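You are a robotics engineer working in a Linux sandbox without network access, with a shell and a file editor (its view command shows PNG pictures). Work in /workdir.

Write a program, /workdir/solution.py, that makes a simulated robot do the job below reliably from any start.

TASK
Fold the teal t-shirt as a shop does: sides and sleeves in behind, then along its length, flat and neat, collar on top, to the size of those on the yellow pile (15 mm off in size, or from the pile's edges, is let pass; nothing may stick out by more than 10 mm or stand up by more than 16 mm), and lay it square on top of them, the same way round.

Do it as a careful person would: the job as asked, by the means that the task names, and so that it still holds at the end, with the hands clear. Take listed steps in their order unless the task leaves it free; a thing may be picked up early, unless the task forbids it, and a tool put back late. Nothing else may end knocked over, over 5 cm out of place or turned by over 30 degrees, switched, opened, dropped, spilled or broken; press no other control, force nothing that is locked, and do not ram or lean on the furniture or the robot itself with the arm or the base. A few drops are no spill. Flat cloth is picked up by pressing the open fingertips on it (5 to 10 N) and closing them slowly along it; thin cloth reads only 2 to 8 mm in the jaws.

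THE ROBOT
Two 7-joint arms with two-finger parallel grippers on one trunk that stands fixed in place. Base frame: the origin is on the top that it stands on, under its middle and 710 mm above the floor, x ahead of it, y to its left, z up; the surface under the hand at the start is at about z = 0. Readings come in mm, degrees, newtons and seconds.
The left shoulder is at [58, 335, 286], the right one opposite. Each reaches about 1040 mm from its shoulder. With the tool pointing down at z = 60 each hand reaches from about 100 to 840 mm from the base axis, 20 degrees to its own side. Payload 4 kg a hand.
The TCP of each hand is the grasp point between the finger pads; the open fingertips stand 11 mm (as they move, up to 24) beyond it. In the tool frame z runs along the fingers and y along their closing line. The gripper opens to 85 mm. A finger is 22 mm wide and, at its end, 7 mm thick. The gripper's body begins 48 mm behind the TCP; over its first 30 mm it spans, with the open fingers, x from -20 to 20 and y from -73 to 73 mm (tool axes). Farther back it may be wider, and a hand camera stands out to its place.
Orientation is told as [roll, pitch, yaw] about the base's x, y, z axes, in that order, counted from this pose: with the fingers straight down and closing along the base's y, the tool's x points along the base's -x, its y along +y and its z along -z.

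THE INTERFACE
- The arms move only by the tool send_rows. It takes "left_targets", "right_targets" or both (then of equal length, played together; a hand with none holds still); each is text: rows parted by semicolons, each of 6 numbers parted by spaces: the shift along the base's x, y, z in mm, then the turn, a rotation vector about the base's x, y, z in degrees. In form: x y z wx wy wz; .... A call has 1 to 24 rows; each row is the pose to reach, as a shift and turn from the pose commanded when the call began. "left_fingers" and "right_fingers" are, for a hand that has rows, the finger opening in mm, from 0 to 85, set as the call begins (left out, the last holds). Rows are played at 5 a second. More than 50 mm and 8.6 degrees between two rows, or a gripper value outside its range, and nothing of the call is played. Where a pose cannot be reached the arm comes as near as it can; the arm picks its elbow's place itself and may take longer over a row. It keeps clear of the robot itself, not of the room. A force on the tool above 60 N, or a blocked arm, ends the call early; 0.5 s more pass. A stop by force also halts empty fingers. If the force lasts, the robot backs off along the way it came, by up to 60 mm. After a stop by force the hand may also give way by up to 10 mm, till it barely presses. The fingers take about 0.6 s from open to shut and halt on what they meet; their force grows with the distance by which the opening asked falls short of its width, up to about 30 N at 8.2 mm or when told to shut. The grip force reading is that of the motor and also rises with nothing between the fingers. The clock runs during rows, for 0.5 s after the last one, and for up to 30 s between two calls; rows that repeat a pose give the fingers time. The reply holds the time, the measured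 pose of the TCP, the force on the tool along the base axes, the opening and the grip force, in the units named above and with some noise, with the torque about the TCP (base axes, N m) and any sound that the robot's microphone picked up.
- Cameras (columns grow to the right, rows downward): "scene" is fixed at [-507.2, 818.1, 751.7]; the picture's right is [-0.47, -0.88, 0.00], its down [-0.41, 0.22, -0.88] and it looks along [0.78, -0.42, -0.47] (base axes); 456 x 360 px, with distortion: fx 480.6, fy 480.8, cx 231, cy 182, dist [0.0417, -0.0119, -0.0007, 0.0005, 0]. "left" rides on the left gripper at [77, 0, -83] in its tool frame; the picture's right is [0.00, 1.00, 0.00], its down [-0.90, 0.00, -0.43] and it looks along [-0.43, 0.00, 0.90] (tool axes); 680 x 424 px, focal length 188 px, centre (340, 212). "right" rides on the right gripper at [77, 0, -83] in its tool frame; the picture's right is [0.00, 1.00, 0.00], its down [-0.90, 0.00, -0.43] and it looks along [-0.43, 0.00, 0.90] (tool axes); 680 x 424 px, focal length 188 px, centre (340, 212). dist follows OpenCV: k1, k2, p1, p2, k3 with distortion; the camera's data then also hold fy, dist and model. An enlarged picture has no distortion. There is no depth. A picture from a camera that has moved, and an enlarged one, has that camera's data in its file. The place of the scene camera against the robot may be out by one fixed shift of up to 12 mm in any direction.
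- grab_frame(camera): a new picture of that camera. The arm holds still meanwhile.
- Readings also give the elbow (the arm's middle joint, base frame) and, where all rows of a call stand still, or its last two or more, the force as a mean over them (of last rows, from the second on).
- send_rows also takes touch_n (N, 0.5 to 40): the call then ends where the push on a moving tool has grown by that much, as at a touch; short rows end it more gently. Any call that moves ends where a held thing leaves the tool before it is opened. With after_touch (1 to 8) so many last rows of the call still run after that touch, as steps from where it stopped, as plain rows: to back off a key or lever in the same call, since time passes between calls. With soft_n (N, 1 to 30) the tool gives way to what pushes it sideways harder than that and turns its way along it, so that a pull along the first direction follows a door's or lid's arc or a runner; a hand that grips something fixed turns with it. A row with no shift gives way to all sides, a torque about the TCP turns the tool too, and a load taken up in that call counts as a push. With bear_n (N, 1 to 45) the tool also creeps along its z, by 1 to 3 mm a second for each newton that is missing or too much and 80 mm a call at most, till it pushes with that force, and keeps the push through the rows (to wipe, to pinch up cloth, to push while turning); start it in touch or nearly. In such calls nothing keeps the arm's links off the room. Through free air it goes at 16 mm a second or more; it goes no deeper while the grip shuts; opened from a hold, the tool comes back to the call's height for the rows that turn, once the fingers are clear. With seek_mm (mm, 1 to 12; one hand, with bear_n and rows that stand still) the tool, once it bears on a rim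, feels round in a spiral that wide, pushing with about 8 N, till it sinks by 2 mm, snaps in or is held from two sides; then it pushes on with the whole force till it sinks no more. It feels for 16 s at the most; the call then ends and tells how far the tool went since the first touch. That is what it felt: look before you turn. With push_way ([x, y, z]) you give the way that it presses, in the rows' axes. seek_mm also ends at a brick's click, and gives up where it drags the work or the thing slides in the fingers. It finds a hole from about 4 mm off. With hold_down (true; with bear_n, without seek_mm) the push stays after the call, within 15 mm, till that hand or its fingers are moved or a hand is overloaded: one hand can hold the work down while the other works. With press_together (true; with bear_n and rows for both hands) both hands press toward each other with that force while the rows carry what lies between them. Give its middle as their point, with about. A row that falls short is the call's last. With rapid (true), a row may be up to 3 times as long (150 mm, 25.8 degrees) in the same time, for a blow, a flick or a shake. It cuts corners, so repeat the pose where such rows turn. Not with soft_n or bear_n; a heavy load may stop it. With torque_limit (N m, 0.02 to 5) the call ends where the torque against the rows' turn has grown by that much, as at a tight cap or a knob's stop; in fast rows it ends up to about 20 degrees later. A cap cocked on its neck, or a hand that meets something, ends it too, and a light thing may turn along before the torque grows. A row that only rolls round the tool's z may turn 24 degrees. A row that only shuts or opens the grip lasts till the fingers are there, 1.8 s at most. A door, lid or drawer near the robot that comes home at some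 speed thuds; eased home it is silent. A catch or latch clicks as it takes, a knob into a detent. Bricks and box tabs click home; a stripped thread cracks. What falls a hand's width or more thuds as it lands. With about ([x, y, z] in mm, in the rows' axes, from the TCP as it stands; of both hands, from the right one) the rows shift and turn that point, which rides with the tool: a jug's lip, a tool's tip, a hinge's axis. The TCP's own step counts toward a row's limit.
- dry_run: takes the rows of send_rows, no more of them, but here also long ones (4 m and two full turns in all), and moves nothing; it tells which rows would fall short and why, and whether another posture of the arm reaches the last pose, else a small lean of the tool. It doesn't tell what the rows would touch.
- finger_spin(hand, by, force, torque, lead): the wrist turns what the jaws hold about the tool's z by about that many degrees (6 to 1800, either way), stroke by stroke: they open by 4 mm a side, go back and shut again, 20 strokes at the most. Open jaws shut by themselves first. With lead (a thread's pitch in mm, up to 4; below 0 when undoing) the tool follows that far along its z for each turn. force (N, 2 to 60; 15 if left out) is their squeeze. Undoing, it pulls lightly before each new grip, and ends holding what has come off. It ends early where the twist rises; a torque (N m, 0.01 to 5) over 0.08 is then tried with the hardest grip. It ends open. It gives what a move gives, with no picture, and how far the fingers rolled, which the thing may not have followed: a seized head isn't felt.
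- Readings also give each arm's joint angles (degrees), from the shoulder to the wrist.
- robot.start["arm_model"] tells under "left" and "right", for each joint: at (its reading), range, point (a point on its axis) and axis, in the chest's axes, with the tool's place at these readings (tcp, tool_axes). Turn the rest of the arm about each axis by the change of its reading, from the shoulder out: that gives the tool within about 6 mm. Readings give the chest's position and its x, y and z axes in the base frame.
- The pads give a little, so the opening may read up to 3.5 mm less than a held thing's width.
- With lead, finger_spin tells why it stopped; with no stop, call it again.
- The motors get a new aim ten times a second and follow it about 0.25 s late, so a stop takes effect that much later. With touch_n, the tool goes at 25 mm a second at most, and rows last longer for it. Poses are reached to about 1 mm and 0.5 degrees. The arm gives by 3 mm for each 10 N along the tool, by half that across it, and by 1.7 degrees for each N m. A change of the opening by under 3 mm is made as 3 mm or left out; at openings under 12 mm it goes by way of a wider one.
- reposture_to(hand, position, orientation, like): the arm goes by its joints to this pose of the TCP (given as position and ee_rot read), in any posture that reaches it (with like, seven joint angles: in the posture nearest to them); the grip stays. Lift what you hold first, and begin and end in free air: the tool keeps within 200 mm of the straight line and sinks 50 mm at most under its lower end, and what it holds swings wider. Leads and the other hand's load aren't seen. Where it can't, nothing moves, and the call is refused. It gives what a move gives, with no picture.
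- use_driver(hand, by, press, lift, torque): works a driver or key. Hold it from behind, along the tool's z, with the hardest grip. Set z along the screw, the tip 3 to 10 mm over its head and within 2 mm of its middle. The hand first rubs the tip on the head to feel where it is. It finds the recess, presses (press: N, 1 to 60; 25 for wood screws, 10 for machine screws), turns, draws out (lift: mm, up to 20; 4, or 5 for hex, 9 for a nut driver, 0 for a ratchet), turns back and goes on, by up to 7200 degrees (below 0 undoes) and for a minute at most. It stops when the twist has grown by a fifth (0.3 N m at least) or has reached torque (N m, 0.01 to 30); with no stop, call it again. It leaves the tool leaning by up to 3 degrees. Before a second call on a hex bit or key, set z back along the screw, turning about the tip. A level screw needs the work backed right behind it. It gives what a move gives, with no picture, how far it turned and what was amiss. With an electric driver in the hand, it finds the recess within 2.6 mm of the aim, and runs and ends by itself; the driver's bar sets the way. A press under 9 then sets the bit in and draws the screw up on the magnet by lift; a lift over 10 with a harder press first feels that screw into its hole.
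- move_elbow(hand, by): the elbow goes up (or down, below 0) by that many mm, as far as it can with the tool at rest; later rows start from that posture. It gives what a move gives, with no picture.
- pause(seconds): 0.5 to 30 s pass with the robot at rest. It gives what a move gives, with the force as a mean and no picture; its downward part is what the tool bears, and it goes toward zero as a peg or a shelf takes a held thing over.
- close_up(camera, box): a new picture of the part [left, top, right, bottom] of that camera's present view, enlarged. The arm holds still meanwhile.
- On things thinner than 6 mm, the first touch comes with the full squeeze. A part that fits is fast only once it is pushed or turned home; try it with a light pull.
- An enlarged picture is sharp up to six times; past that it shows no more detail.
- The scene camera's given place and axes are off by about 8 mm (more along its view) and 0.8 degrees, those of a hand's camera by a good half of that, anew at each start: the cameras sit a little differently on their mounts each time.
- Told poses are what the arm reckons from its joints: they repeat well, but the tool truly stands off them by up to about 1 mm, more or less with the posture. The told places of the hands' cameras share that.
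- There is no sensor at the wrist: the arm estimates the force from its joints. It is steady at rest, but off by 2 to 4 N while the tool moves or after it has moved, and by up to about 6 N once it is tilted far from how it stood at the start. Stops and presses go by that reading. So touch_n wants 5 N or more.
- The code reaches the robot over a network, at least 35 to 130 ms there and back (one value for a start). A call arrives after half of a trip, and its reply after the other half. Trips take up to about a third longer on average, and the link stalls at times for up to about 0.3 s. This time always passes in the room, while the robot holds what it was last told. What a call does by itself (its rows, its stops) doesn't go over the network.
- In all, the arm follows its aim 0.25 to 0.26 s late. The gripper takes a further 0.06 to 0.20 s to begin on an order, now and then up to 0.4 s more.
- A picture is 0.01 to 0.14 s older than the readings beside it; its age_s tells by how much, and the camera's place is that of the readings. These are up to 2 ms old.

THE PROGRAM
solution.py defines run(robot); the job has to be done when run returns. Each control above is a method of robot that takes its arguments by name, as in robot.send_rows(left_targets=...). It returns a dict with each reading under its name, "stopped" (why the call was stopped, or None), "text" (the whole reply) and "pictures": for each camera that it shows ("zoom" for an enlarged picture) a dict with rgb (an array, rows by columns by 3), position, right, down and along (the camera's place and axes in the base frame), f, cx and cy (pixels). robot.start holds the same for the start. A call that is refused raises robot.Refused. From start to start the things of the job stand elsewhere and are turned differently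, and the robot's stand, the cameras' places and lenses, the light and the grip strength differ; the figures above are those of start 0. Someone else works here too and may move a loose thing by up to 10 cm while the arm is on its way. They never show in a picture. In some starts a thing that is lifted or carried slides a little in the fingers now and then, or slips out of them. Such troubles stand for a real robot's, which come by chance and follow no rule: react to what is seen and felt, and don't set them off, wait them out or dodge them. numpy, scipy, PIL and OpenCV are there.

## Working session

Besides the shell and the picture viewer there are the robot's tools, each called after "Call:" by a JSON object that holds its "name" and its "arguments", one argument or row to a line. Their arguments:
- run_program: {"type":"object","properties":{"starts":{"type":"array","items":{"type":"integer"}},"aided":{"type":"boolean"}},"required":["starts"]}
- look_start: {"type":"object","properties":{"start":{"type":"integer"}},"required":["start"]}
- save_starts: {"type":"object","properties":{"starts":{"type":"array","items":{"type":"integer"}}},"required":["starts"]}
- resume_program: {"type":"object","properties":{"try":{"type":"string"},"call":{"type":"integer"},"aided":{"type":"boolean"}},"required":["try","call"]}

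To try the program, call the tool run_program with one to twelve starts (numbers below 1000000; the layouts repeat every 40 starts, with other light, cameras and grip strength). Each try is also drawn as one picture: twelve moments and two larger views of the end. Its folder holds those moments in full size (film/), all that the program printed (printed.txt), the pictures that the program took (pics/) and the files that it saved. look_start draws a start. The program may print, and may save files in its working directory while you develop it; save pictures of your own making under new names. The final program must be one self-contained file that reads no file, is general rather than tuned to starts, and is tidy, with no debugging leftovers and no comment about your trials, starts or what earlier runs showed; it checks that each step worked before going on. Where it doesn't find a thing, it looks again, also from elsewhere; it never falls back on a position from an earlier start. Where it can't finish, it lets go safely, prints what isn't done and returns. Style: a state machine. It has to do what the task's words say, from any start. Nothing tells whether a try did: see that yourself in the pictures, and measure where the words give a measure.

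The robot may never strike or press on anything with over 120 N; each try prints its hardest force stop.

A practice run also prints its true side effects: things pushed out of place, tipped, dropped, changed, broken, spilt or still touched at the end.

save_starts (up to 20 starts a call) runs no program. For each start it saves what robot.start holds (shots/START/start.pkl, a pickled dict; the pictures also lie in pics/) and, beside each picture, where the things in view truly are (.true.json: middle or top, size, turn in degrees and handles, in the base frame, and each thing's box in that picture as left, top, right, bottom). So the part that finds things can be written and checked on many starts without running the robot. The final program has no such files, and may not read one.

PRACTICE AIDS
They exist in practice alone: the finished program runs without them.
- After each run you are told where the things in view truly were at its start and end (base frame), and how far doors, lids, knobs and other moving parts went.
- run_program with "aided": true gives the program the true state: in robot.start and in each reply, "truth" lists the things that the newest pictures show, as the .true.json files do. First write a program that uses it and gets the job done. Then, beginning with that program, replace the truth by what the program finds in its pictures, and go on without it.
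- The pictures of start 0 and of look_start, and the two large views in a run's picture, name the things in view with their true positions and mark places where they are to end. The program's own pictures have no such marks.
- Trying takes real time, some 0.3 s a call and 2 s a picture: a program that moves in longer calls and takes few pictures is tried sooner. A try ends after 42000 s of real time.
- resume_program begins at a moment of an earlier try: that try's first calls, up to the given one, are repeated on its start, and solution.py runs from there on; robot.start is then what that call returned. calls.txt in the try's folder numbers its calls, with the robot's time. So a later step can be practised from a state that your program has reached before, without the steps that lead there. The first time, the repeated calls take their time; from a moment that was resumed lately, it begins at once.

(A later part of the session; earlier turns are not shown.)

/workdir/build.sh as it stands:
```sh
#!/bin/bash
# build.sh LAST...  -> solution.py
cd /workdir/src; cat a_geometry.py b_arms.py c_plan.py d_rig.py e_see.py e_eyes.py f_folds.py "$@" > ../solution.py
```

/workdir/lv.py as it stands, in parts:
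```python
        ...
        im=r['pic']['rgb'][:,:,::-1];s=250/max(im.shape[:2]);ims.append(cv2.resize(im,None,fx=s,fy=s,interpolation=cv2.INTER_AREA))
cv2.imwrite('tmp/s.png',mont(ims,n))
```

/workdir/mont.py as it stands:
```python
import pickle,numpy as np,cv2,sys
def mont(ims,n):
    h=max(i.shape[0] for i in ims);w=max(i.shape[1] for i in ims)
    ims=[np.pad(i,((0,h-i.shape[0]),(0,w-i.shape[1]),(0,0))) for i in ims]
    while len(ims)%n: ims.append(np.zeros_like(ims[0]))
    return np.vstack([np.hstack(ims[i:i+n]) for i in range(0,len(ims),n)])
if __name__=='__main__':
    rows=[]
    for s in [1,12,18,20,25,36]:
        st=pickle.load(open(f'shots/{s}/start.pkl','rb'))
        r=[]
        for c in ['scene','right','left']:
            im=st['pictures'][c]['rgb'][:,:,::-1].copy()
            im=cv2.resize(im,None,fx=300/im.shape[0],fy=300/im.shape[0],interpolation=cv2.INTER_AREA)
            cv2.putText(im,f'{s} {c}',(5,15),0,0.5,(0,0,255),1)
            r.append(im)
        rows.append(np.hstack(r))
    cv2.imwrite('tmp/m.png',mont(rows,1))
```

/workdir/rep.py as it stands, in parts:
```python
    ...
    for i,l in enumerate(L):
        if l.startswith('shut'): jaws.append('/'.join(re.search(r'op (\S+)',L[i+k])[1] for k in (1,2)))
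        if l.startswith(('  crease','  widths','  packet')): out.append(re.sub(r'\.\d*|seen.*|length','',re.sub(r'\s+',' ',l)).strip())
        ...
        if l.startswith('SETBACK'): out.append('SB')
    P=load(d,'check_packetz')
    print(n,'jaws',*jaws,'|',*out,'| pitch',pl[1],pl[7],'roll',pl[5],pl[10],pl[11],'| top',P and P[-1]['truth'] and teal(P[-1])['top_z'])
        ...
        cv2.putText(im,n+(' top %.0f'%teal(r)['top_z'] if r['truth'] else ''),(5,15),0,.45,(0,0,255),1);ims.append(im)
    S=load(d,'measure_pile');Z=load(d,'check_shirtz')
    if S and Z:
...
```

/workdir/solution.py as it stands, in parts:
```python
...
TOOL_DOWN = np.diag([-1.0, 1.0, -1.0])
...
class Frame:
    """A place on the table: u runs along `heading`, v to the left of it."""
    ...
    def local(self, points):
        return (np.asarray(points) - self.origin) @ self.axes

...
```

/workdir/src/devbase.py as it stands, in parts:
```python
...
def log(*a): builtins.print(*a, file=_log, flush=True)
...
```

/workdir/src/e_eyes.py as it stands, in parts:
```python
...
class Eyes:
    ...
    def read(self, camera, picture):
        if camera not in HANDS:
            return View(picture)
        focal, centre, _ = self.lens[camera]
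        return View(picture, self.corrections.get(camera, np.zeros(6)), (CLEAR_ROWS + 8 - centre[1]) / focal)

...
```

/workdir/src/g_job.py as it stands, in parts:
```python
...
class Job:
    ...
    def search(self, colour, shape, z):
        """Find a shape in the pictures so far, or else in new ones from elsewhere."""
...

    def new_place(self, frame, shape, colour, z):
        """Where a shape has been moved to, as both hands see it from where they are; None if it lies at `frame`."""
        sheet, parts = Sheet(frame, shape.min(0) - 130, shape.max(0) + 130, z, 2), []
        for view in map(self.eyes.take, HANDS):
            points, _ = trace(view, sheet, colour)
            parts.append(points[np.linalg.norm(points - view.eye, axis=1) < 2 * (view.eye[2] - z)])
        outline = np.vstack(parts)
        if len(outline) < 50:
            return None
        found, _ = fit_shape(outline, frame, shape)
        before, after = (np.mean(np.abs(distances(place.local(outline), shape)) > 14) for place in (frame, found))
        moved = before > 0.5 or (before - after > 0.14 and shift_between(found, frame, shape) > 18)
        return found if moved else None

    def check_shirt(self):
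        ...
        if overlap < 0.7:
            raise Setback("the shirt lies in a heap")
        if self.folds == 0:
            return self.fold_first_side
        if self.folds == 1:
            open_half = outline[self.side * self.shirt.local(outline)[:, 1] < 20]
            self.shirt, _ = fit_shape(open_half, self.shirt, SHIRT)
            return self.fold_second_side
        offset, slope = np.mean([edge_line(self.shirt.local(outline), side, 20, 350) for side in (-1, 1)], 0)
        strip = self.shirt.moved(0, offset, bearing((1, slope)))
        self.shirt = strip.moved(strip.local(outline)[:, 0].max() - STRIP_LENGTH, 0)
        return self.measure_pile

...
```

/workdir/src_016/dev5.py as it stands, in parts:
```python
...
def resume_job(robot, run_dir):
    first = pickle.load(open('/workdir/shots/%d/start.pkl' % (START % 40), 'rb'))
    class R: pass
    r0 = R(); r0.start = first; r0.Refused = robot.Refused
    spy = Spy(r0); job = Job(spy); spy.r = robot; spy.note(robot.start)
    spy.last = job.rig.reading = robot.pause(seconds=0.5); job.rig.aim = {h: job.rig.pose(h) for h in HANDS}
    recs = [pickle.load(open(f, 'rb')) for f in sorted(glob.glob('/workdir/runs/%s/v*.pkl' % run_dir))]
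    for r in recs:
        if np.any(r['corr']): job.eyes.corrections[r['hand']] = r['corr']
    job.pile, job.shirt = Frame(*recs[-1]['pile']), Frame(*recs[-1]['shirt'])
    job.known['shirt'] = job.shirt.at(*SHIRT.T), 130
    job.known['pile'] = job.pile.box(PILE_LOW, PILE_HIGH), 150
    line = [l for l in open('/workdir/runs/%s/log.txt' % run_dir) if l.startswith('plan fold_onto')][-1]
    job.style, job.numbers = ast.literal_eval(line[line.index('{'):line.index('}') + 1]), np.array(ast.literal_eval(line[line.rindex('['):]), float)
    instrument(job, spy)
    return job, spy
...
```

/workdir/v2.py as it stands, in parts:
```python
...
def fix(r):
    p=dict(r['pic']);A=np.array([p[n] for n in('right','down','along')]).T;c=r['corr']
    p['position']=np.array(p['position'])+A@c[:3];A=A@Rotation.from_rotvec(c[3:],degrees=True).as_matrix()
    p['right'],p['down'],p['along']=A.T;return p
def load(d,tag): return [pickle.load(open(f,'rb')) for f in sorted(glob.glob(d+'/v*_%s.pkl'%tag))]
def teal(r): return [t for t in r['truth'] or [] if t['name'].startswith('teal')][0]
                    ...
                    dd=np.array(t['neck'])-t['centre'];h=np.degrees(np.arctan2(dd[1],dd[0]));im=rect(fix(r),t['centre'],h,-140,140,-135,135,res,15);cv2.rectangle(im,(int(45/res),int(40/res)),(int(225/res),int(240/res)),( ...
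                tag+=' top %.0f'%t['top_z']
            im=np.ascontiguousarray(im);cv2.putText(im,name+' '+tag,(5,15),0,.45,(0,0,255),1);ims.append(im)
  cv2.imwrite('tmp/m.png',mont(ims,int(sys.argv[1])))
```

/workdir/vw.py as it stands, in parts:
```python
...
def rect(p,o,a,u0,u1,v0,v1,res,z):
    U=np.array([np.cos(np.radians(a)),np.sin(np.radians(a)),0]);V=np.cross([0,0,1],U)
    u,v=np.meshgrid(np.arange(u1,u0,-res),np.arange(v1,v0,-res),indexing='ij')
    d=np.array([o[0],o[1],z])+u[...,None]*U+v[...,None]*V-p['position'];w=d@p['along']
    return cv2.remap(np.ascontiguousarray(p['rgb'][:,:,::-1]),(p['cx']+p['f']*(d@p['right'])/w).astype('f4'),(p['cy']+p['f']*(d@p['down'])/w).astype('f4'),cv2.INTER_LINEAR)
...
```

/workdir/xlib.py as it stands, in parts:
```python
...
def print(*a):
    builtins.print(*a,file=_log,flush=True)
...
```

Call:
{"name": "run_program", "arguments": {
  "starts": [60,63,46,73,76,87,17,49,94,61,35,2],
  "aided": false
}}

```text
start 60: the program ran to its end; ended at 231 s after 83 calls; force stops 0; side effects: none; picture: runs/020_start60/film.png
truly, at the start (base frame, mm): teal t-shirt middle [262.0, -28.0, 2.0], its own corners (two of the hem, then the upper outer ends) [[20.0, -106.0, 2.0], [264.0, -282.0, 2.0], [508.0, -81.0, 3.0], [135.0, 189.0, 3.0]], the middle of its top edge [368.0, 118.0, 2.0], 100% lying open; window handle middle [489.0, 357.0, 367.0], turned to 0.0 degrees (shut 0.0, open 90.0); yellow shampoo bar box middle [476.0, -292.0, 15.0], turned -48.0 degrees; purple scalp oil box middle [580.0, -283.0, 17.0], turned -43.0 degrees; silver edge balm tin middle [527.0, -371.0, 14.0], turned -36.0 degrees; green curl butter jar middle [417.0, -361.0, 21.0], turned -52.0 degrees; pink hair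 mask jar middle [463.0, -435.0, 21.0], turned -41.0 degrees; brown carton left top flap middle [696.0, -421.0, 10.0], turned to 0.0 degrees (shut 90.0, open 0.0); brown carton left wall middle [636.0, -481.0, 10.0], turned to 2.0 degrees (shut 90.0, open 0.0); brown carton front top flap middle [721.0, -439.0, 4.0], turned to 0.0 degrees (shut 90.0, open 0.0); brown carton middle [658.0, -502.0, 4.0], turned -45.0 degrees; brown carton left bottom flap middle [576.0, -541.0, 10.0], turned to 0.0 degrees (shut 90.0, open 0.0); window sash middle [647.0, 304.0, 680.0], turned to 0.0 degrees (shut 0.0, open 80.0)
truly, at the end (base frame, mm): teal t-shirt middle [-62.0, 186.0, 52.0], its own corners (two of the hem, then the upper outer ends) [[-54.0, 294.0, 50.0], [24.0, 240.0, 48.0], [-43.0, 238.0, 46.0], [-20.0, 212.0, 54.0]], the middle of its top edge [-8.0, 258.0, 48.0], 29% lying open; folded yellow t-shirt middle [-58.0, 190.0, 30.0], turned -33.0 degrees; folded yellow t-shirt middle [-68.0, 190.0, 10.0], turned -36.0 degrees; window handle middle [489.0, 357.0, 367.0], turned to 0.0 degrees (shut 0.0, open 90.0)
truly, parts that move: window handle turns from 0 (shut) to 90 (open) degrees: 0 at the start, 0 to 0 on the way, 0 at the end; brown carton left top flap turns from 90 (shut) to 0 (open) degrees: 0 at the start, 0 to 0 on the way, 0 at the end; brown carton left wall turns from 90 (shut) to 0 (open) degrees: 2 at the start, 2 to 2 on the way, 2 at the end; brown carton front top flap turns from 90 (shut) to 0 (open) degrees: 0 at the start, 0 to 0 on the way, 0 at the end; brown carton left bottom flap turns from 90 (shut) to 0 (open) degrees: 0 at the start, 0 to 0 on the way, 0 at the end; window sash turns from 0 (shut) to 80 (open) degrees: 0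 at the start, 0 to 0 on the way, 0 at the end
The teal shirt lies folded on the yellow pile.

start 63: the program ran to its end; ended at 218 s after 84 calls; force stops 0; side effects: none; picture: runs/020_start63/film.png
truly, at the start (base frame, mm): teal t-shirt middle [289.0, 7.0, 2.0], its own corners (two of the hem, then the upper outer ends) [[44.0, -63.0, 2.0], [282.0, -248.0, 2.0], [532.0, -54.0, 3.0], [168.0, 227.0, 3.0]], the middle of its top edge [399.0, 149.0, 2.0], 100% lying open; window handle middle [490.0, 357.0, 367.0], turned to 0.0 degrees (shut 0.0, open 90.0); purple scalp oil box middle [580.0, -283.0, 17.0], turned -43.0 degrees; yellow shampoo bar box middle [476.0, -292.0, 15.0], turned -48.0 degrees; silver edge balm tin middle [527.0, -371.0, 14.0], turned -36.0 degrees; green curl butter jar middle [417.0, -361.0, 21.0], turned -52.0 degrees; pink hair mask jar middle [463.0, -435.0, 21.0], turned -41.0 degrees; brown carton left top flap middle [696.0, -421.0, 10.0], turned to 0.0 degrees (shut 90.0, open 0.0); brown carton left wall middle [636.0, -481.0, 10.0], turned to 2.0 degrees (shut 90.0, open 0.0); brown carton front top flap middle [720.0, -439.0, 4.0], turned to 0.0 degrees (shut 90.0, open 0.0); brown carton middle [658.0, -502.0, 4.0], turned -45.0 degrees; brown carton left bottom flap middle [576.0, -541.0, 10.0], turned to 0.0 degrees (shut 90.0, open 0.0); brown carton front bottom flap middle [595.0, -565.0, 4.0], turned to 0.0 degrees (shut 90.0, open 0.0); carton leaflet middle [918.0, -340.0, 133.0], turned -45.0 degrees
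truly, at the end (base frame, mm): teal t-shirt middle [-84.0, 139.0, 53.0], its own corners (two of the hem, then the upper outer ends) [[-56.0, 238.0, 50.0], [16.0, 161.0, 49.0], [-46.0, 187.0, 46.0], [-38.0, 168.0, 51.0]], the middle of its top edge [-18.0, 202.0, 47.0], 29% lying open; folded yellow t-shirt middle [-81.0, 149.0, 30.0], turned -42.0 degrees; folded yellow t-shirt middle [-88.0, 148.0, 10.0], turned -44.0 degrees; yellow shampoo bar box middle [476.0, -292.0, 15.0], turned -48.0 degrees; window handle middle [490.0, 357.0, 367.0], turned to 0.0 degrees (shut 0.0, open 90.0)
truly, parts that move: window handle turns from 0 (shut) to 90 (open) degrees: 0 at the start, 0 to 0 on the way, 0 at the end; brown carton left top flap turns from 90 (shut) to 0 (open) degrees: 0 at the start, 0 to 0 on the way, 0 at the end; brown carton left wall turns from 90 (shut) to 0 (open) degrees: 2 at the start, 2 to 2 on the way, 2 at the end; brown carton front top flap turns from 90 (shut) to 0 (open) degrees: 0 at the start, 0 to 0 on the way, 0 at the end; brown carton left bottom flap turns from 90 (shut) to 0 (open) degrees: 0 at the start, 0 to 0 on the way, 0 at the end; brown carton front bottom flap turns from 90 (shut) to 0 (open) degrees: 0 at the start, 0 to 0 on the way, 0 at the end
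Not done: the folded shirt is 16 mm off the pile's edges.

start 46: the program ran to its end; ended at 309 s after 97 calls; force stops 0; side effects: none; picture: runs/020_start46/film.png
truly, at the start (base frame, mm): teal t-shirt middle [373.0, 279.0, 2.0], its own corners (two of the hem, then the upper outer ends) [[155.0, 410.0, 2.0], [183.0, 111.0, 2.0], [495.0, 59.0, 3.0], [452.0, 518.0, 3.0]], the middle of its top edge [552.0, 296.0, 2.0], 100% lying open; yellow shampoo bar box middle [280.0, -43.0, 15.0], turned -93.0 degrees; purple scalp oil box middle [360.0, -110.0, 17.0], turned -88.0 degrees; green curl butter jar middle [190.0, -50.0, 21.0], turned -97.0 degrees; silver edge balm tin middle [260.0, -135.0, 14.0], turned -81.0 degrees; pink hair mask jar middle [170.0, -135.0, 21.0], turned -86.0 degrees; folded yellow t-shirt middle [179.0, 667.0, 30.0], turned -69.0 degrees; folded yellow t-shirt middle [171.0, 673.0, 10.0], turned -72.0 degrees; brown carton left top flap middle [345.0, -290.0, 10.0], turned to 0.0 degrees (shut 90.0, open 0.0); brown carton left wall middle [260.0, -290.0, 10.0], turned to 2.0 degrees (shut 90.0, open 0.0); brown carton front top flap middle [349.0, -320.0, 4.0], turned to 0.0 degrees (shut 90.0, open 0.0)
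truly, at the end (base frame, mm): teal t-shirt middle [175.0, 663.0, 52.0], its own corners (two of the hem, then the upper outer ends) [[238.0, 749.0, 48.0], [278.0, 666.0, 49.0], [218.0, 698.0, 46.0], [230.0, 674.0, 50.0]], the middle of its top edge [258.0, 699.0, 48.0], 29% lying open; folded yellow t-shirt middle [182.0, 661.0, 30.0], turned -67.0 degrees; folded yellow t-shirt middle [178.0, 658.0, 10.0], turned -71.0 degrees; window handle middle [749.0, 406.0, 367.0], turned to 0.0 degrees (shut 0.0, open 90.0)
truly, parts that move: brown carton left top flap turns from 90 (shut) to 0 (open) degrees: 0 at the start, 0 to 0 on the way, 0 at the end; brown carton left wall turns from 90 (shut) to 0 (open) degrees: 2 at the start, 2 to 2 on the way, 2 at the end; brown carton front top flap turns from 90 (shut) to 0 (open) degrees: 0 at the start, 0 to 0 on the way, 0 at the end; window handle turns from 0 (shut) to 90 (open) degrees: 0 at the start, 0 to 0 on the way, 0 at the end; brown carton left bottom flap turns from 90 (shut) to 0 (open) degrees: 0 at the start, 0 to 0 on the way, 0 at the end
Not done: the folded shirt is 18 mm off the pile's edges.

start 73: the program ran to its end; ended at 308 s after 97 calls; force stops 0; side effects: none; picture: runs/020_start73/film.png
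truly, at the start (base frame, mm): teal t-shirt middle [408.0, 294.0, 2.0], its own corners (two of the hem, then the upper outer ends) [[202.0, 443.0, 2.0], [204.0, 142.0, 2.0], [511.0, 65.0, 3.0], [507.0, 525.0, 3.0]], the middle of its top edge [588.0, 295.0, 2.0], 100% lying open; yellow shampoo bar box middle [330.0, -43.0, 15.0], turned -93.0 degrees; purple scalp oil box middle [410.0, -110.0, 17.0], turned -88.0 degrees; green curl butter jar middle [240.0, -50.0, 21.0], turned -97.0 degrees; silver edge balm tin middle [310.0, -135.0, 14.0], turned -81.0 degrees; folded yellow t-shirt middle [175.0, 650.0, 30.0], turned -67.0 degrees; pink hair mask jar middle [220.0, -135.0, 21.0], turned -86.0 degrees; folded yellow t-shirt middle [167.0, 656.0, 10.0], turned -69.0 degrees
truly, at the end (base frame, mm): teal t-shirt middle [173.0, 637.0, 52.0], its own corners (two of the hem, then the upper outer ends) [[248.0, 710.0, 55.0], [274.0, 637.0, 50.0], [221.0, 669.0, 46.0], [216.0, 621.0, 54.0]], the middle of its top edge [259.0, 675.0, 52.0], 29% lying open; folded yellow t-shirt middle [180.0, 642.0, 30.0], turned -66.0 degrees; folded yellow t-shirt middle [176.0, 640.0, 10.0], turned -70.0 degrees
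truly, parts that move: window handle turns from 0 (shut) to 90 (open) degrees: 0 at the start, 0 to 0 on the way, 0 at the end
Not done: the folded shirt is 22 mm off the pile's edges.

start 76: the program ran to its end; ended at 234 s after 81 calls; force stops 0; side effects: none; picture: runs/020_start76/film.png
truly, at the start (base frame, mm): teal t-shirt middle [331.0, 178.0, 2.0], its own corners (two of the hem, then the upper outer ends) [[150.0, 357.0, 2.0], [106.0, 59.0, 3.0], [398.0, -64.0, 3.0], [464.0, 392.0, 3.0]], the middle of its top edge [509.0, 152.0, 2.0], 100% lying open; yellow shampoo bar box middle [280.0, -143.0, 15.0], turned -93.0 degrees; purple scalp oil box middle [360.0, -210.0, 17.0], turned -88.0 degrees; green curl butter jar middle [190.0, -150.0, 21.0], turned -97.0 degrees; silver edge balm tin middle [260.0, -235.0, 14.0], turned -81.0 degrees; pink hair mask jar middle [170.0, -235.0, 21.0], turned -86.0 degrees; folded yellow t-shirt middle [128.0, 516.0, 30.0], turned -82.0 degrees
truly, at the end (base frame, mm): teal t-shirt middle [113.0, 506.0, 53.0], its own corners (two of the hem, then the upper outer ends) [[201.0, 558.0, 50.0], [203.0, 467.0, 48.0], [159.0, 458.0, 50.0], [151.0, 487.0, 59.0]], the middle of its top edge [208.0, 503.0, 46.0], 28% lying open; folded yellow t-shirt middle [127.0, 516.0, 30.0], turned -82.0 degrees; folded yellow t-shirt middle [121.0, 523.0, 10.0], turned -85.0 degrees
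truly, parts that move: brown carton left top flap turns from 90 (shut) to 0 (open) degrees: 0 at the start, 0 to 0 on the way, 0 at the end; brown carton front top flap turns from 90 (shut) to 0 (open) degrees: 0 at the start, 0 to 0 on the way, 0 at the end; brown carton left wall turns from 90 (shut) to 0 (open) degrees: 2 at the start, 2 to 2 on the way, 2 at the end; window handle turns from 0 (shut) to 90 (open) degrees: 0 at the start, 0 to 0 on the way, 0 at the end
Not done: the folded shirt is 19 mm off the pile's edges.

start 87: the program ran to its end; ended at 218 s after 80 calls; force stops 0; side effects: none; picture: runs/020_start87/film.png
truly, at the start (base frame, mm): teal t-shirt middle [380.0, 340.0, 2.0], its own corners (two of the hem, then the upper outer ends) [[165.0, 476.0, 2.0], [186.0, 176.0, 3.0], [497.0, 117.0, 3.0], [465.0, 577.0, 3.0]], the middle of its top edge [560.0, 353.0, 2.0], 100% lying open; yellow shampoo bar box middle [330.0, -43.0, 15.0], turned -93.0 degrees; folded yellow t-shirt middle [266.0, 667.0, 30.0], turned -88.0 degrees; purple scalp oil box middle [410.0, -110.0, 17.0], turned -88.0 degrees; green curl butter jar middle [240.0, -50.0, 21.0], turned -97.0 degrees; folded yellow t-shirt middle [260.0, 671.0, 10.0], turned -90.0 degrees; silver edge balm tin middle [310.0, -135.0, 14.0], turned -81.0 degrees; pink hair mask jar middle [220.0, -135.0, 21.0], turned -86.0 degrees; brown carton left top flap middle [395.0, -290.0, 10.0], turned to 0.0 degrees (shut 90.0, open 0.0); brown carton left wall middle [310.0, -290.0, 10.0], turned to 2.0 degrees (shut 90.0, open 0.0)
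truly, at the end (base frame, mm): teal t-shirt middle [261.0, 667.0, 52.0], its own corners (two of the hem, then the upper outer ends) [[356.0, 709.0, 51.0], [357.0, 650.0, 51.0], [314.0, 696.0, 47.0], [295.0, 618.0, 60.0]], the middle of its top edge [352.0, 671.0, 51.0], 27% lying open; folded yellow t-shirt middle [266.0, 667.0, 30.0], turned -88.0 degrees; folded yellow t-shirt middle [260.0, 671.0, 10.0], turned -90.0 degrees
truly, parts that move: brown carton left top flap turns from 90 (shut) to 0 (open) degrees: 0 at the start, 0 to 0 on the way, 0 at the end; brown carton left wall turns from 90 (shut) to 0 (open) degrees: 2 at the start, 2 to 2 on the way, 2 at the end; window handle turns from 0 (shut) to 90 (open) degrees: 0 at the start, 0 to 0 on the way, 0 at the end; brown carton left bottom flap turns from 90 (shut) to 0 (open) degrees: 0 at the start, 0 to 0 on the way, 0 at the end
The teal shirt lies folded on the yellow pile.

start 17: the program ran to its end; ended at 196 s after 79 calls; force stops 0; side effects: none; picture: runs/020_start17/film.png
truly, at the start (base frame, mm): teal t-shirt middle [363.0, 263.0, 2.0], its own corners (two of the hem, then the upper outer ends) [[147.0, 398.0, 2.0], [170.0, 98.0, 2.0], [481.0, 41.0, 3.0], [446.0, 500.0, 3.0]], the middle of its top edge [543.0, 277.0, 2.0], 100% lying open; yellow shampoo bar box middle [330.0, -93.0, 15.0], turned -93.0 degrees; folded yellow t-shirt middle [281.0, 648.0, 30.0], turned -84.0 degrees; green curl butter jar middle [240.0, -100.0, 21.0], turned -97.0 degrees; purple scalp oil box middle [410.0, -160.0, 17.0], turned -88.0 degrees; folded yellow t-shirt middle [275.0, 654.0, 10.0], turned -87.0 degrees; silver edge balm tin middle [310.0, -185.0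, 14.0], turned -81.0 degrees; pink hair mask jar middle [220.0, -185.0, 21.0], turned -86.0 degrees; brown carton left top flap middle [395.0, -340.0, 10.0], turned to 0.0 degrees (shut 90.0, open 0.0); brown carton left wall middle [310.0, -340.0, 10.0], turned to 2.0 degrees (shut 90.0, open 0.0)
truly, at the end (base frame, mm): teal t-shirt middle [276.0, 646.0, 53.0], its own corners (two of the hem, then the upper outer ends) [[370.0, 690.0, 55.0], [377.0, 597.0, 49.0], [324.0, 636.0, 46.0], [312.0, 621.0, 56.0]], the middle of its top edge [369.0, 654.0, 49.0], 27% lying open; folded yellow t-shirt middle [281.0, 648.0, 30.0], turned -84.0 degrees; folded yellow t-shirt middle [275.0, 654.0, 10.0], turned -87.0 degrees
truly, parts that move: brown carton left top flap turns from 90 (shut) to 0 (open) degrees: 0 at the start, 0 to 0 on the way, 0 at the end; brown carton left wall turns from 90 (shut) to 0 (open) degrees: 2 at the start, 2 to 2 on the way, 2 at the end
The teal shirt lies folded on the yellow pile.

start 49: the program ran to its end; ended at 210 s after 86 calls; force stops 0; side effects: none; picture: runs/020_start49/film.png
truly, at the start (base frame, mm): teal t-shirt middle [326.0, 94.0, 2.0], its own corners (two of the hem, then the upper outer ends) [[98.0, 208.0, 2.0], [149.0, -89.0, 2.0], [464.0, -116.0, 3.0], [386.0, 338.0, 3.0]], the middle of its top edge [503.0, 124.0, 2.0], 100% lying open; folded yellow t-shirt middle [260.0, 485.0, 30.0], turned -100.0 degrees; folded yellow t-shirt middle [253.0, 491.0, 10.0], turned -103.0 degrees; yellow shampoo bar box middle [280.0, -243.0, 15.0], turned -93.0 degrees; purple scalp oil box middle [360.0, -310.0, 17.0], turned -88.0 degrees; green curl butter jar middle [190.0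, -250.0, 21.0], turned -97.0 degrees
truly, at the end (base frame, mm): teal t-shirt middle [248.0, 480.0, 58.0], its own corners (two of the hem, then the upper outer ends) [[310.0, 501.0, 56.0], [330.0, 439.0, 44.0], [299.0, 510.0, 62.0], [296.0, 452.0, 75.0]], the middle of its top edge [342.0, 450.0, 42.0], 27% lying open; folded yellow t-shirt middle [260.0, 485.0, 30.0], turned -100.0 degrees; folded yellow t-shirt middle [253.0, 491.0, 10.0], turned -103.0 degrees
truly, parts that move: window handle turns from 0 (shut) to 90 (open) degrees: 0 at the start, 0 to 0 on the way, 0 at the end
The teal shirt lies folded on the yellow pile.

start 94: the program ran to its end; ended at 222 s after 82 calls; force stops 0; side effects: none; picture: runs/020_start94/film.png
truly, at the start (base frame, mm): teal t-shirt middle [380.0, 190.0, 2.0], its own corners (two of the hem, then the upper outer ends) [[165.0, 326.0, 2.0], [186.0, 26.0, 3.0], [497.0, -33.0, 3.0], [465.0, 427.0, 3.0]], the middle of its top edge [560.0, 203.0, 2.0], 100% lying open; folded yellow t-shirt middle [248.0, 512.0, 30.0], turned -89.0 degrees; folded yellow t-shirt middle [242.0, 516.0, 10.0], turned -91.0 degrees; yellow shampoo bar box middle [330.0, -193.0, 15.0], turned -93.0 degrees; green curl butter jar middle [240.0, -200.0, 21.0], turned -97.0 degrees; purple scalp oil box middle [410.0, -260.0, 17.0], turned -88.0 degrees; silver edge balm tin middle [310.0, -285.0, 14.0], turned -81.0 degrees; pink hair mask jar middle [220.0, -285.0, 21.0], turned -86.0 degrees
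truly, at the end (base frame, mm): teal t-shirt middle [239.0, 514.0, 53.0], its own corners (two of the hem, then the upper outer ends) [[332.0, 580.0, 53.0], [333.0, 491.0, 49.0], [288.0, 528.0, 46.0], [295.0, 501.0, 55.0]], the middle of its top edge [331.0, 507.0, 50.0], 28% lying open; folded yellow t-shirt middle [248.0, 512.0, 30.0], turned -89.0 degrees; folded yellow t-shirt middle [242.0, 516.0, 10.0], turned -91.0 degrees
Not done: the folded shirt is 15 mm off the pile's edges.

start 61: the program ran to its end; ended at 212 s after 79 calls; force stops 0; side effects: none; picture: runs/020_start61/film.png
truly, at the start (base frame, mm): teal t-shirt middle [283.0, -58.0, 2.0], its own corners (two of the hem, then the upper outer ends) [[82.0, 98.0, 2.0], [73.0, -203.0, 3.0], [377.0, -291.0, 3.0], [391.0, 169.0, 3.0]], the middle of its top edge [463.0, -64.0, 2.0], 100% lying open; folded yellow t-shirt middle [281.0, 351.0, 30.0], turned -79.0 degrees; folded yellow t-shirt middle [274.0, 358.0, 10.0], turned -82.0 degrees; purple scalp oil box middle [360.0, -460.0, 17.0], turned -88.0 degrees; yellow shampoo bar box middle [280.0, -393.0, 15.0], turned -93.0 degrees; green curl butter jar middle [190.0, -400.0, 21.0], turned -97.0 degrees; silver edge balm tin middle [260.0, -485.0, 14.0], turned -81.0 degrees
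truly, at the end (base frame, mm): teal t-shirt middle [273.0, 357.0, 52.0], its own corners (two of the hem, then the upper outer ends) [[342.0, 449.0, 46.0], [376.0, 344.0, 49.0], [304.0, 393.0, 46.0], [327.0, 354.0, 53.0]], the middle of its top edge [363.0, 370.0, 47.0], 29% lying open; folded yellow t-shirt middle [281.0, 351.0, 30.0], turned -79.0 degrees; folded yellow t-shirt middle [274.0, 358.0, 10.0], turned -82.0 degrees
truly, parts that move: brown carton left top flap turns from 90 (shut) to 0 (open) degrees: 0 at the start, 0 to 0 on the way, 0 at the end; brown carton left bottom flap turns from 90 (shut) to 0 (open) degrees: 0 at the start, 0 to 0 on the way, 0 at the end; brown carton left wall turns from 90 (shut) to 0 (open) degrees: 2 at the start, 2 to 2 on the way, 2 at the end; brown carton front top flap turns from 90 (shut) to 0 (open) degrees: 0 at the start, 0 to 0 on the way, 0 at the end; window handle turns from 0 (shut) to 90 (open) degrees: 0 at the start, 0 to 0 on the way, 0 at the end
Not done: the folded shirt is 21 mm off the pile's edges.

start 35: the program ran to its end; ended at 191 s after 78 calls; force stops 0; side effects: none; picture: runs/020_start35/film.png
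truly, at the start (base frame, mm): teal t-shirt middle [352.0, 197.0, 2.0], its own corners (two of the hem, then the upper outer ends) [[136.0, 332.0, 2.0], [159.0, 32.0, 3.0], [470.0, -24.0, 3.0], [435.0, 435.0, 3.0]], the middle of its top edge [531.0, 211.0, 2.0], 100% lying open; yellow shampoo bar box middle [330.0, -143.0, 15.0], turned -93.0 degrees; green curl butter jar middle [240.0, -150.0, 21.0], turned -97.0 degrees; purple scalp oil box middle [410.0, -210.0, 17.0], turned -88.0 degrees; silver edge balm tin middle [310.0, -235.0, 14.0], turned -81.0 degrees; folded yellow t-shirt middle [227.0, 554.0, 30.0], turned -118.0 degrees; pink hair mask jar middle [220.0, -235.0, 21.0], turned -86.0 degrees; folded yellow t-shirt middle [218.0, 562.0, 10.0], turned -121.0 degrees
truly, at the end (base frame, mm): teal t-shirt middle [208.0, 560.0, 52.0], its own corners (two of the hem, then the upper outer ends) [[326.0, 573.0, 48.0], [261.0, 466.0, 50.0], [250.0, 529.0, 47.0], [240.0, 519.0, 55.0]], the middle of its top edge [289.0, 516.0, 47.0], 29% lying open; folded yellow t-shirt middle [226.0, 554.0, 30.0], turned -118.0 degrees; folded yellow t-shirt middle [218.0, 562.0, 10.0], turned -121.0 degrees
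truly, parts that move: window handle turns from 0 (shut) to 90 (open) degrees: 0 at the start, 0 to 0 on the way, 0 at the end
The teal shirt lies folded on the yellow pile.

start 2: the program ran to its end; ended at 212 s after 83 calls; force stops 0; side effects: none; picture: runs/020_start2/film.png
truly, at the start (base frame, mm): teal t-shirt middle [380.0, 240.0, 2.0], its own corners (two of the hem, then the upper outer ends) [[165.0, 376.0, 2.0], [186.0, 76.0, 3.0], [497.0, 17.0, 3.0], [465.0, 477.0, 3.0]], the middle of its top edge [560.0, 253.0, 2.0], 100% lying open; yellow shampoo bar box middle [330.0, -143.0, 15.0], turned -93.0 degrees; green curl butter jar middle [240.0, -150.0, 21.0], turned -97.0 degrees; purple scalp oil box middle [410.0, -210.0, 17.0], turned -88.0 degrees; folded yellow t-shirt middle [192.0, 534.0, 30.0], turned -88.0 degrees; silver edge balm tin middle [310.0, -235.0, 14.0], turned -81.0 degrees; folded yellow t-shirt middle [186.0, 539.0, 10.0], turned -91.0 degrees; pink hair mask jar middle [220.0, -235.0, 21.0], turned -86.0 degrees
truly, at the end (base frame, mm): teal t-shirt middle [182.0, 530.0, 53.0], its own corners (two of the hem, then the upper outer ends) [[275.0, 565.0, 52.0], [275.0, 497.0, 50.0], [233.0, 547.0, 46.0], [231.0, 490.0, 56.0]], the middle of its top edge [276.0, 530.0, 52.0], 27% lying open; folded yellow t-shirt middle [191.0, 534.0, 30.0], turned -88.0 degrees; folded yellow t-shirt middle [186.0, 539.0, 10.0], turned -91.0 degrees
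truly, parts that move: window handle turns from 0 (shut) to 90 (open) degrees: 0 at the start, 0 to 0 on the way, 0 at the end
The teal shirt lies folded on the yellow pile.
```

```bash
cd /workdir; cat > rep2.py <<'EOF'
import sys,glob,re,ast,numpy as np,cv2
from v2 import *
ims=[];strips=[]
for a in sys.argv[1:]:
  for d in sorted(glob.glob('runs/'+a),key=lambda s:(s[:8],int(s.split('start')[1]))):
    try: L=open(d+'/log.txt').read().split('\n')
    except OSError: continue
    n=d.split('start')[1];out=[];jaws=[];ed=[];side=0;pl=[0]*14
    for i,l in enumerate(L):
        if l.startswith('shut'): jaws.append('/'.join(re.search(r'op (\S+)',L[i+k])[1] for k in (1,2)))
        if l.startswith('  edge_line'): ed.append(ast.literal_eval(l[12:])[1])
        if 'packet [' in l: out.append(l[l.index('['):])
        if l.startswith('plan fold_onto') and len(jaws)<3 and "'left'" in l and "'right'" in l: pl=ast.literal_eval(l[l.rindex('['):])
        if l.startswith('SETBACK'): out.append(l[8:60])
        if l.startswith('  new_place') and 'None' not in l: out.append(l[12:])
    P=load(d,'check_packetz');S=load(d,'measure_pile');Z=load(d,'check_shirtz')
    if S: o,h=S[0]['shirt'];side=int(np.sign(np.cross([np.cos(np.radians(h)),np.sin(np.radians(h)),0],S[0]['pile'][0]-o)[2]))
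    print(n,'jaws',*jaws,'| w',np.round(np.array(ed[-1])-ed[-2]).astype(int) if ed else '','2nd',side,*out,'| pitch',pl[1],pl[7],'roll',pl[5],pl[11],'| top',P and P[-1]['truth'] and teal(P[-1])['top_z'])
    for r in P[-1:]:
        o,h=r['pile'];res=1.0;im=rect(fix(r),o,h,-35,225,-125,125,res,54);cv2.rectangle(im,(35,30),(215,229),(0,0,255),1)
        cv2.putText(im,n+(' top %.0f'%teal(r)['top_z'] if r['truth'] else ''),(5,15),0,.45,(0,0,255),1);ims.append(im)
    if S and Z:
        o,h=S[-1]['shirt'];im=rect(fix(Z[-1]),o,h,-30,420,-125,125,1.2,9);cv2.putText(im,n,(5,15),0,.45,(0,0,255),1);strips.append(im)
cv2.imwrite('tmp/m.png',mont(ims,6));cv2.imwrite('tmp/s.png',mont(strips,6))
EOF
python rep2.py '020*'
```

```text
2 jaws 4.0/4.0 4.3/3.6 6.8/6.5 | w [148 161] 2nd 1 [1, 7, 0, 1] | pitch -13 29 roll 1 -19 | top None
17 jaws 4.1/3.5 3.5/3.5 7.3/6.8 | w [160 163] 2nd 1 [-5, 6, 5, 4] | pitch 1 42 roll -2 6 | top None
35 jaws 3.5/3.2 4.1/3.5 6.4/6.7 | w [170 171] 2nd 1 [5, 7, -4, 12] | pitch -17 25 roll 3 -32 | top None
46 jaws 3.5/3.5 4.4/4.4 6.4/7.3 | w [155 169] 2nd 1 [-2, 6, 4, 22] [4, 9, 2, 18] | pitch -2 24 roll -5 5 | top None
49 jaws 3.6/2.8 4.0/2.8 7.2/7.2 | w [160 158] 2nd 1 [0, 4, -1, -4] | pitch -5 21 roll 2 -9 | top None
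60 jaws 3.3/4.0 4.0/3.5 7.9/7.7 | w [158 165] 2nd 1 [-2, 12, 0, 9] | pitch -2 26 roll 6 -2 | top None
61 jaws 3.2/3.2 3.6/4.0 6.5/6.8 | w [156 167] 2nd 1 [-2, -2, 4, 21] | pitch -25 0 roll -14 -1 | top None
63 jaws 3.1/3.6 4.3/3.6 6.8/6.5 | w [152 162] 2nd 1 [1, 16, -2, 6] | pitch -2 25 roll -11 -20 | top None
73 jaws 2.7/3.9 3.1/3.1 7.0/7.0 | w [151 166] 2nd 1 [-1, 16, 2, 5] [-1, 22, 2, -2] | pitch -5 20 roll -5 3 | top None
76 jaws 3.6/3.6 4.1/3.2 7.1/6.5 | w [165 166] 2nd 1 [11, 19, -1, -12] | pitch -21 22 roll -6 -37 | top None
87 jaws 4.3/4.3 4.3/4.0 7.2/7.2 | w [153 156] 2nd 1 [-5, 2, 2, 2] | pitch -11 48 roll 0 0 | top None
94 jaws 3.6/4.4 4.8/4.8 7.2/8.1 | w [152 164] 2nd 1 [1, 0, -2, 15] | pitch -1 25 roll 0 -4 | top None
```

View /workdir/tmp/m.png

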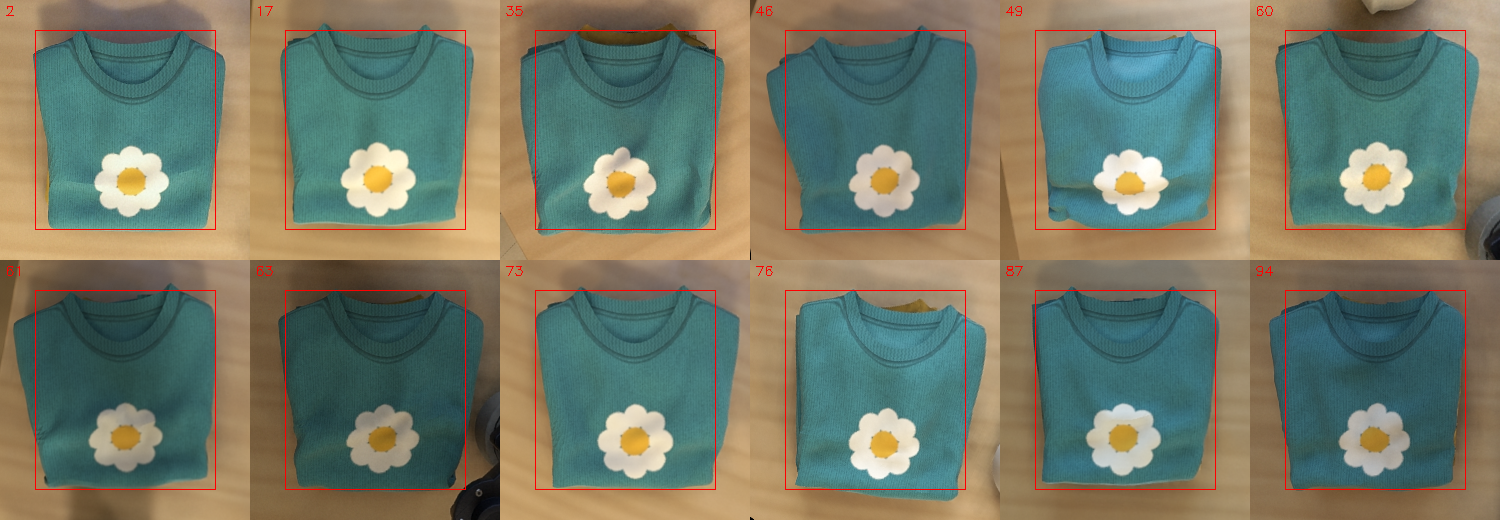

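View /workdir/tmp/s.png

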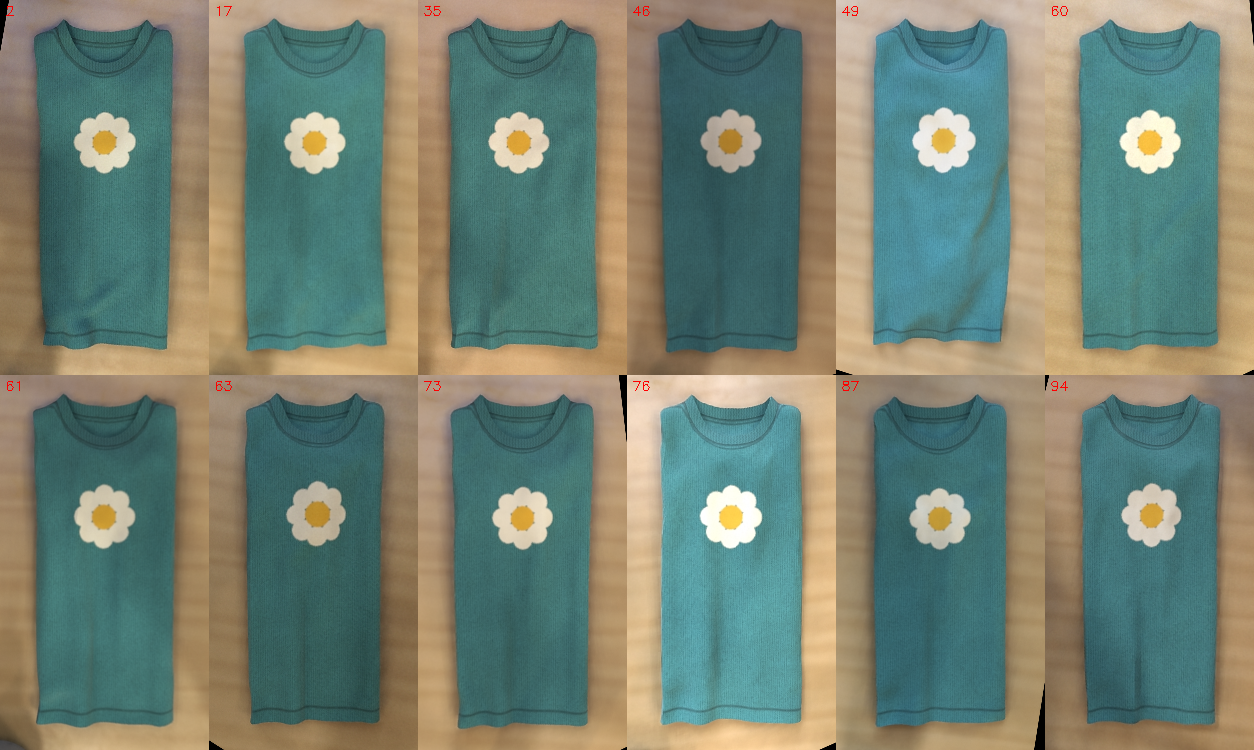

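```bash
cd /workdir && ./build.sh g_job.py && cat > tips.py <<'EOF'
import sys,glob,re,ast
from v2 import load
exec(open('solution.py').read())
for a in sys.argv[1:]:
  for d in sorted(glob.glob('runs/'+a)):
    L=open(d+'/log.txt').read().split('\n');r=load(d,'fold_onto_pile')[-1];pile,shirt=Frame(*r['pile']),Frame(*r['shirt'])
    i0=max(i for i,l in enumerate(L) if l.startswith('STATE fold_onto'));i1=min(i for i,l in enumerate(L) if i>i0 and l.startswith('STATE'));print(d);k=0
    for i in range(i0,i1):
        if L[i].startswith(('rows','shut')):
            k+=L[i].startswith('shut') or k>0;out=[]
            for l in L[i+1:i+3]:
                p,e,F=[np.array(ast.literal_eval(x)) for x in re.findall(r'\[.*?\]',l)[:3]];A=Rotation.from_euler('xyz',e,degrees=True).as_matrix()@TOOL_DOWN
                fr=shirt if k<3 else pile;out.append('%s z%s F%s'%(fr.local(p+24*A[:,2]).round().astype(int),(A[:,2]@fr.axes).round(2)[:2],F.round().astype(int)))
            if k: print('  ',L[i][:14],*out)
EOF
python tips.py 020_start76 020_start49 020_start73 020_start61
```

```text
runs/020_start76
   shut t=202.9 r [200  48   7] z[ 0.01 -0.26] F[ 1 -3 10] [199 -45   9] z[0.   0.56] F[-3 -1 10]
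   rows t=203.8 r [207  47  33] z[ 0.05 -0.26] F[ 0 -1  0] [208 -47  35] z[-0.02  0.55] F[-2 -1 -2]
   rows t=207.7 r [ 360 -242  249] z[ 0.22 -0.31] F[1 0 0] [ 344 -334  251] z[0.12 0.51] F[-1 -3  0]
   rows t=211.0 r [252  48 248] z[-0.15 -0.26] F[ 2 -3  1] [252 -47 250] z[0.4  0.46] F[ 0 -3  1]
   rows t=214.2 r [151  47 146] z[-0.06 -0.26] F[ 2 -2  3] [151 -47 148] z[-0.24  0.46] F[-2 -1  2]
   rows t=216.7 r [20 47 55] z[ 0.03 -0.26] F[ 4 -1  6] [ 21 -45  58] z[-0.72  0.46] F[ 2 -1  6]
   rows t=218.7 r [20 47 55] z[ 0.04 -0.26] F[ 2 -1  2] [ 21 -44  63] z[-0.72  0.46] F[-4 -4  6]
   rows t=219.5 r [20 53 84] z[ 0.03 -0.26] F[ 0 -3  1] [ 35 -56  74] z[-0.72  0.46] F[-3 -2  0]
   rows t=220.5 r [ 20  47 134] z[ 0.03 -0.26] F[ 0 -2  1] [ 20 -48 135] z[-0.72  0.46] F[-1 -1  1]
runs/020_start49
   shut t=173.6 r [200  46   3] z[ 0.   -0.09] F[ 1 -1 10] [200 -46   7] z[0.01 0.36] F[ 0 -1  9]
   rows t=174.5 r [207  47  31] z[-0.   -0.08] F[-1 -1  0] [207 -48  33] z[0.   0.35] F[-2  0  0]
   rows t=177.3 r [ 242 -240  248] z[ 0.03 -0.08] F[-1 -1  0] [ 270 -330  250] z[-0.09  0.35] F[-1  0  0]
   rows t=180.8 r [253  45 246] z[ 0.01 -0.09] F[-1  0  1] [252 -47 252] z[0.18 0.41] F[-1  0 -1]
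   rows t=184.2 r [134  47 135] z[ 0.02 -0.09] F[0 0 1] [135 -47 137] z[-0.    0.41] F[0 0 1]
   rows t=186.3 r [20 47 51] z[ 0.04 -0.09] F[1 0 3] [ 20 -46  55] z[-0.14  0.41] F[2 0 3]
   rows t=187.5 r [20 47 51] z[ 0.04 -0.09] F[0 0 2] [ 20 -47  55] z[-0.14  0.41] F[0 0 3]
   rows t=189.0 r [20 50 83] z[ 0.04 -0.09] F[-1  1  1] [ 23 -56  83] z[-0.14  0.41] F[-1  0  1]
   rows t=190.0 r [ 20  47 132] z[ 0.04 -0.09] F[-1  0  2] [ 20 -47 136] z[-0.14  0.41] F[-2  0 -2]
runs/020_start73
   shut t=241.5 r [201  48   4] z[ 0.01 -0.09] F[1 0 9] [201 -45   7] z[0.01 0.35] F[ 2  1 10]
   rows t=242.4 r [207  47  32] z[ 0.   -0.09] F[ 1 -3 -1] [206 -47  31] z[-0.    0.34] F[1 0 0]
   rows t=245.1 r [ 202 -179  247] z[-0.01 -0.09] F[-1 -1  0] [ 176 -269  250] z[0.21 0.32] F[ 0  1 -1]
   rows t=247.7 r [252  47 246] z[-0.01 -0.09] F[ 1 -4  0] [252 -48 249] z[0.54 0.44] F[0 1 0]
   rows t=251.0 r [136  46 135] z[-0.06 -0.09] F[ 1 -2  1] [136 -47 138] z[0.27 0.44] F[1 1 1]
   rows t=253.2 r [20 48 52] z[-0.09 -0.09] F[4 1 3] [ 20 -47  56] z[0.05 0.44] F[2 0 2]
   rows t=254.9 r [20 48 52] z[-0.1 -0.1] F[1 0 2] [ 20 -47  56] z[0.05 0.44] F[0 0 1]
   rows t=255.8 r [21 50 83] z[-0.09 -0.1 ] F[ 1 -3  0] [ 19 -57  86] z[0.05 0.44] F[-2 -1  2]
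   rows t=256.8 r [ 20  47 132] z[-0.09 -0.09] F[ 1 -2  2] [ 20 -47 136] z[0.05 0.44] F[1 0 0]
runs/020_start61
   shut t=177.8 r [199  46   8] z[ 0.   -0.43] F[ 0  1 10] [198 -47   4] z[0. 0.] F[-1 -1 12]
   rows t=178.7 r [207  48  35] z[-0.01 -0.42] F[2 0 1] [207 -47  30] z[0. 0.] F[0 0 0]
   rows t=181.3 r [  70 -384  251] z[-0.18 -0.4 ] F[ 2 -1  0] [  55 -476  245] z[0.05 0.  ] F[-2 -2 -1]
   rows t=183.9 r [ 218 -137  250] z[ 0.03 -0.4 ] F[ 2 -2  0] [ 213 -231  247] z[0.26 0.08] F[-2 -1  0]
   rows t=186.4 r [252  47 250] z[ 0.14 -0.39] F[ 1 -1 -1] [251 -48 248] z[0.37 0.14] F[-2 -2 -1]
   rows t=189.1 r [135  47 138] z[-0.06 -0.39] F[1 0 1] [136 -46 136] z[0.15 0.14] F[ 1 -1  0]
   rows t=191.4 r [21 47 56] z[-0.21 -0.39] F[4 1 5] [ 21 -47  53] z[-0.01  0.14] F[1 0 3]
   rows t=193.4 r [20 47 57] z[-0.22 -0.39] F[ 0 -1  1] [ 21 -47  51] z[-0.01  0.14] F[-1 -1  1]
   rows t=194.2 r [25 56 84] z[-0.22 -0.39] F[2 0 0] [ 21 -50  83] z[-0.01  0.14] F[-1  0 -1]
   rows t=195.3 r [ 20  46 136] z[-0.22 -0.39] F[ 1  0 -1] [ 20 -47 133] z[-0.01  0.14] F[-1 -1  0]
```

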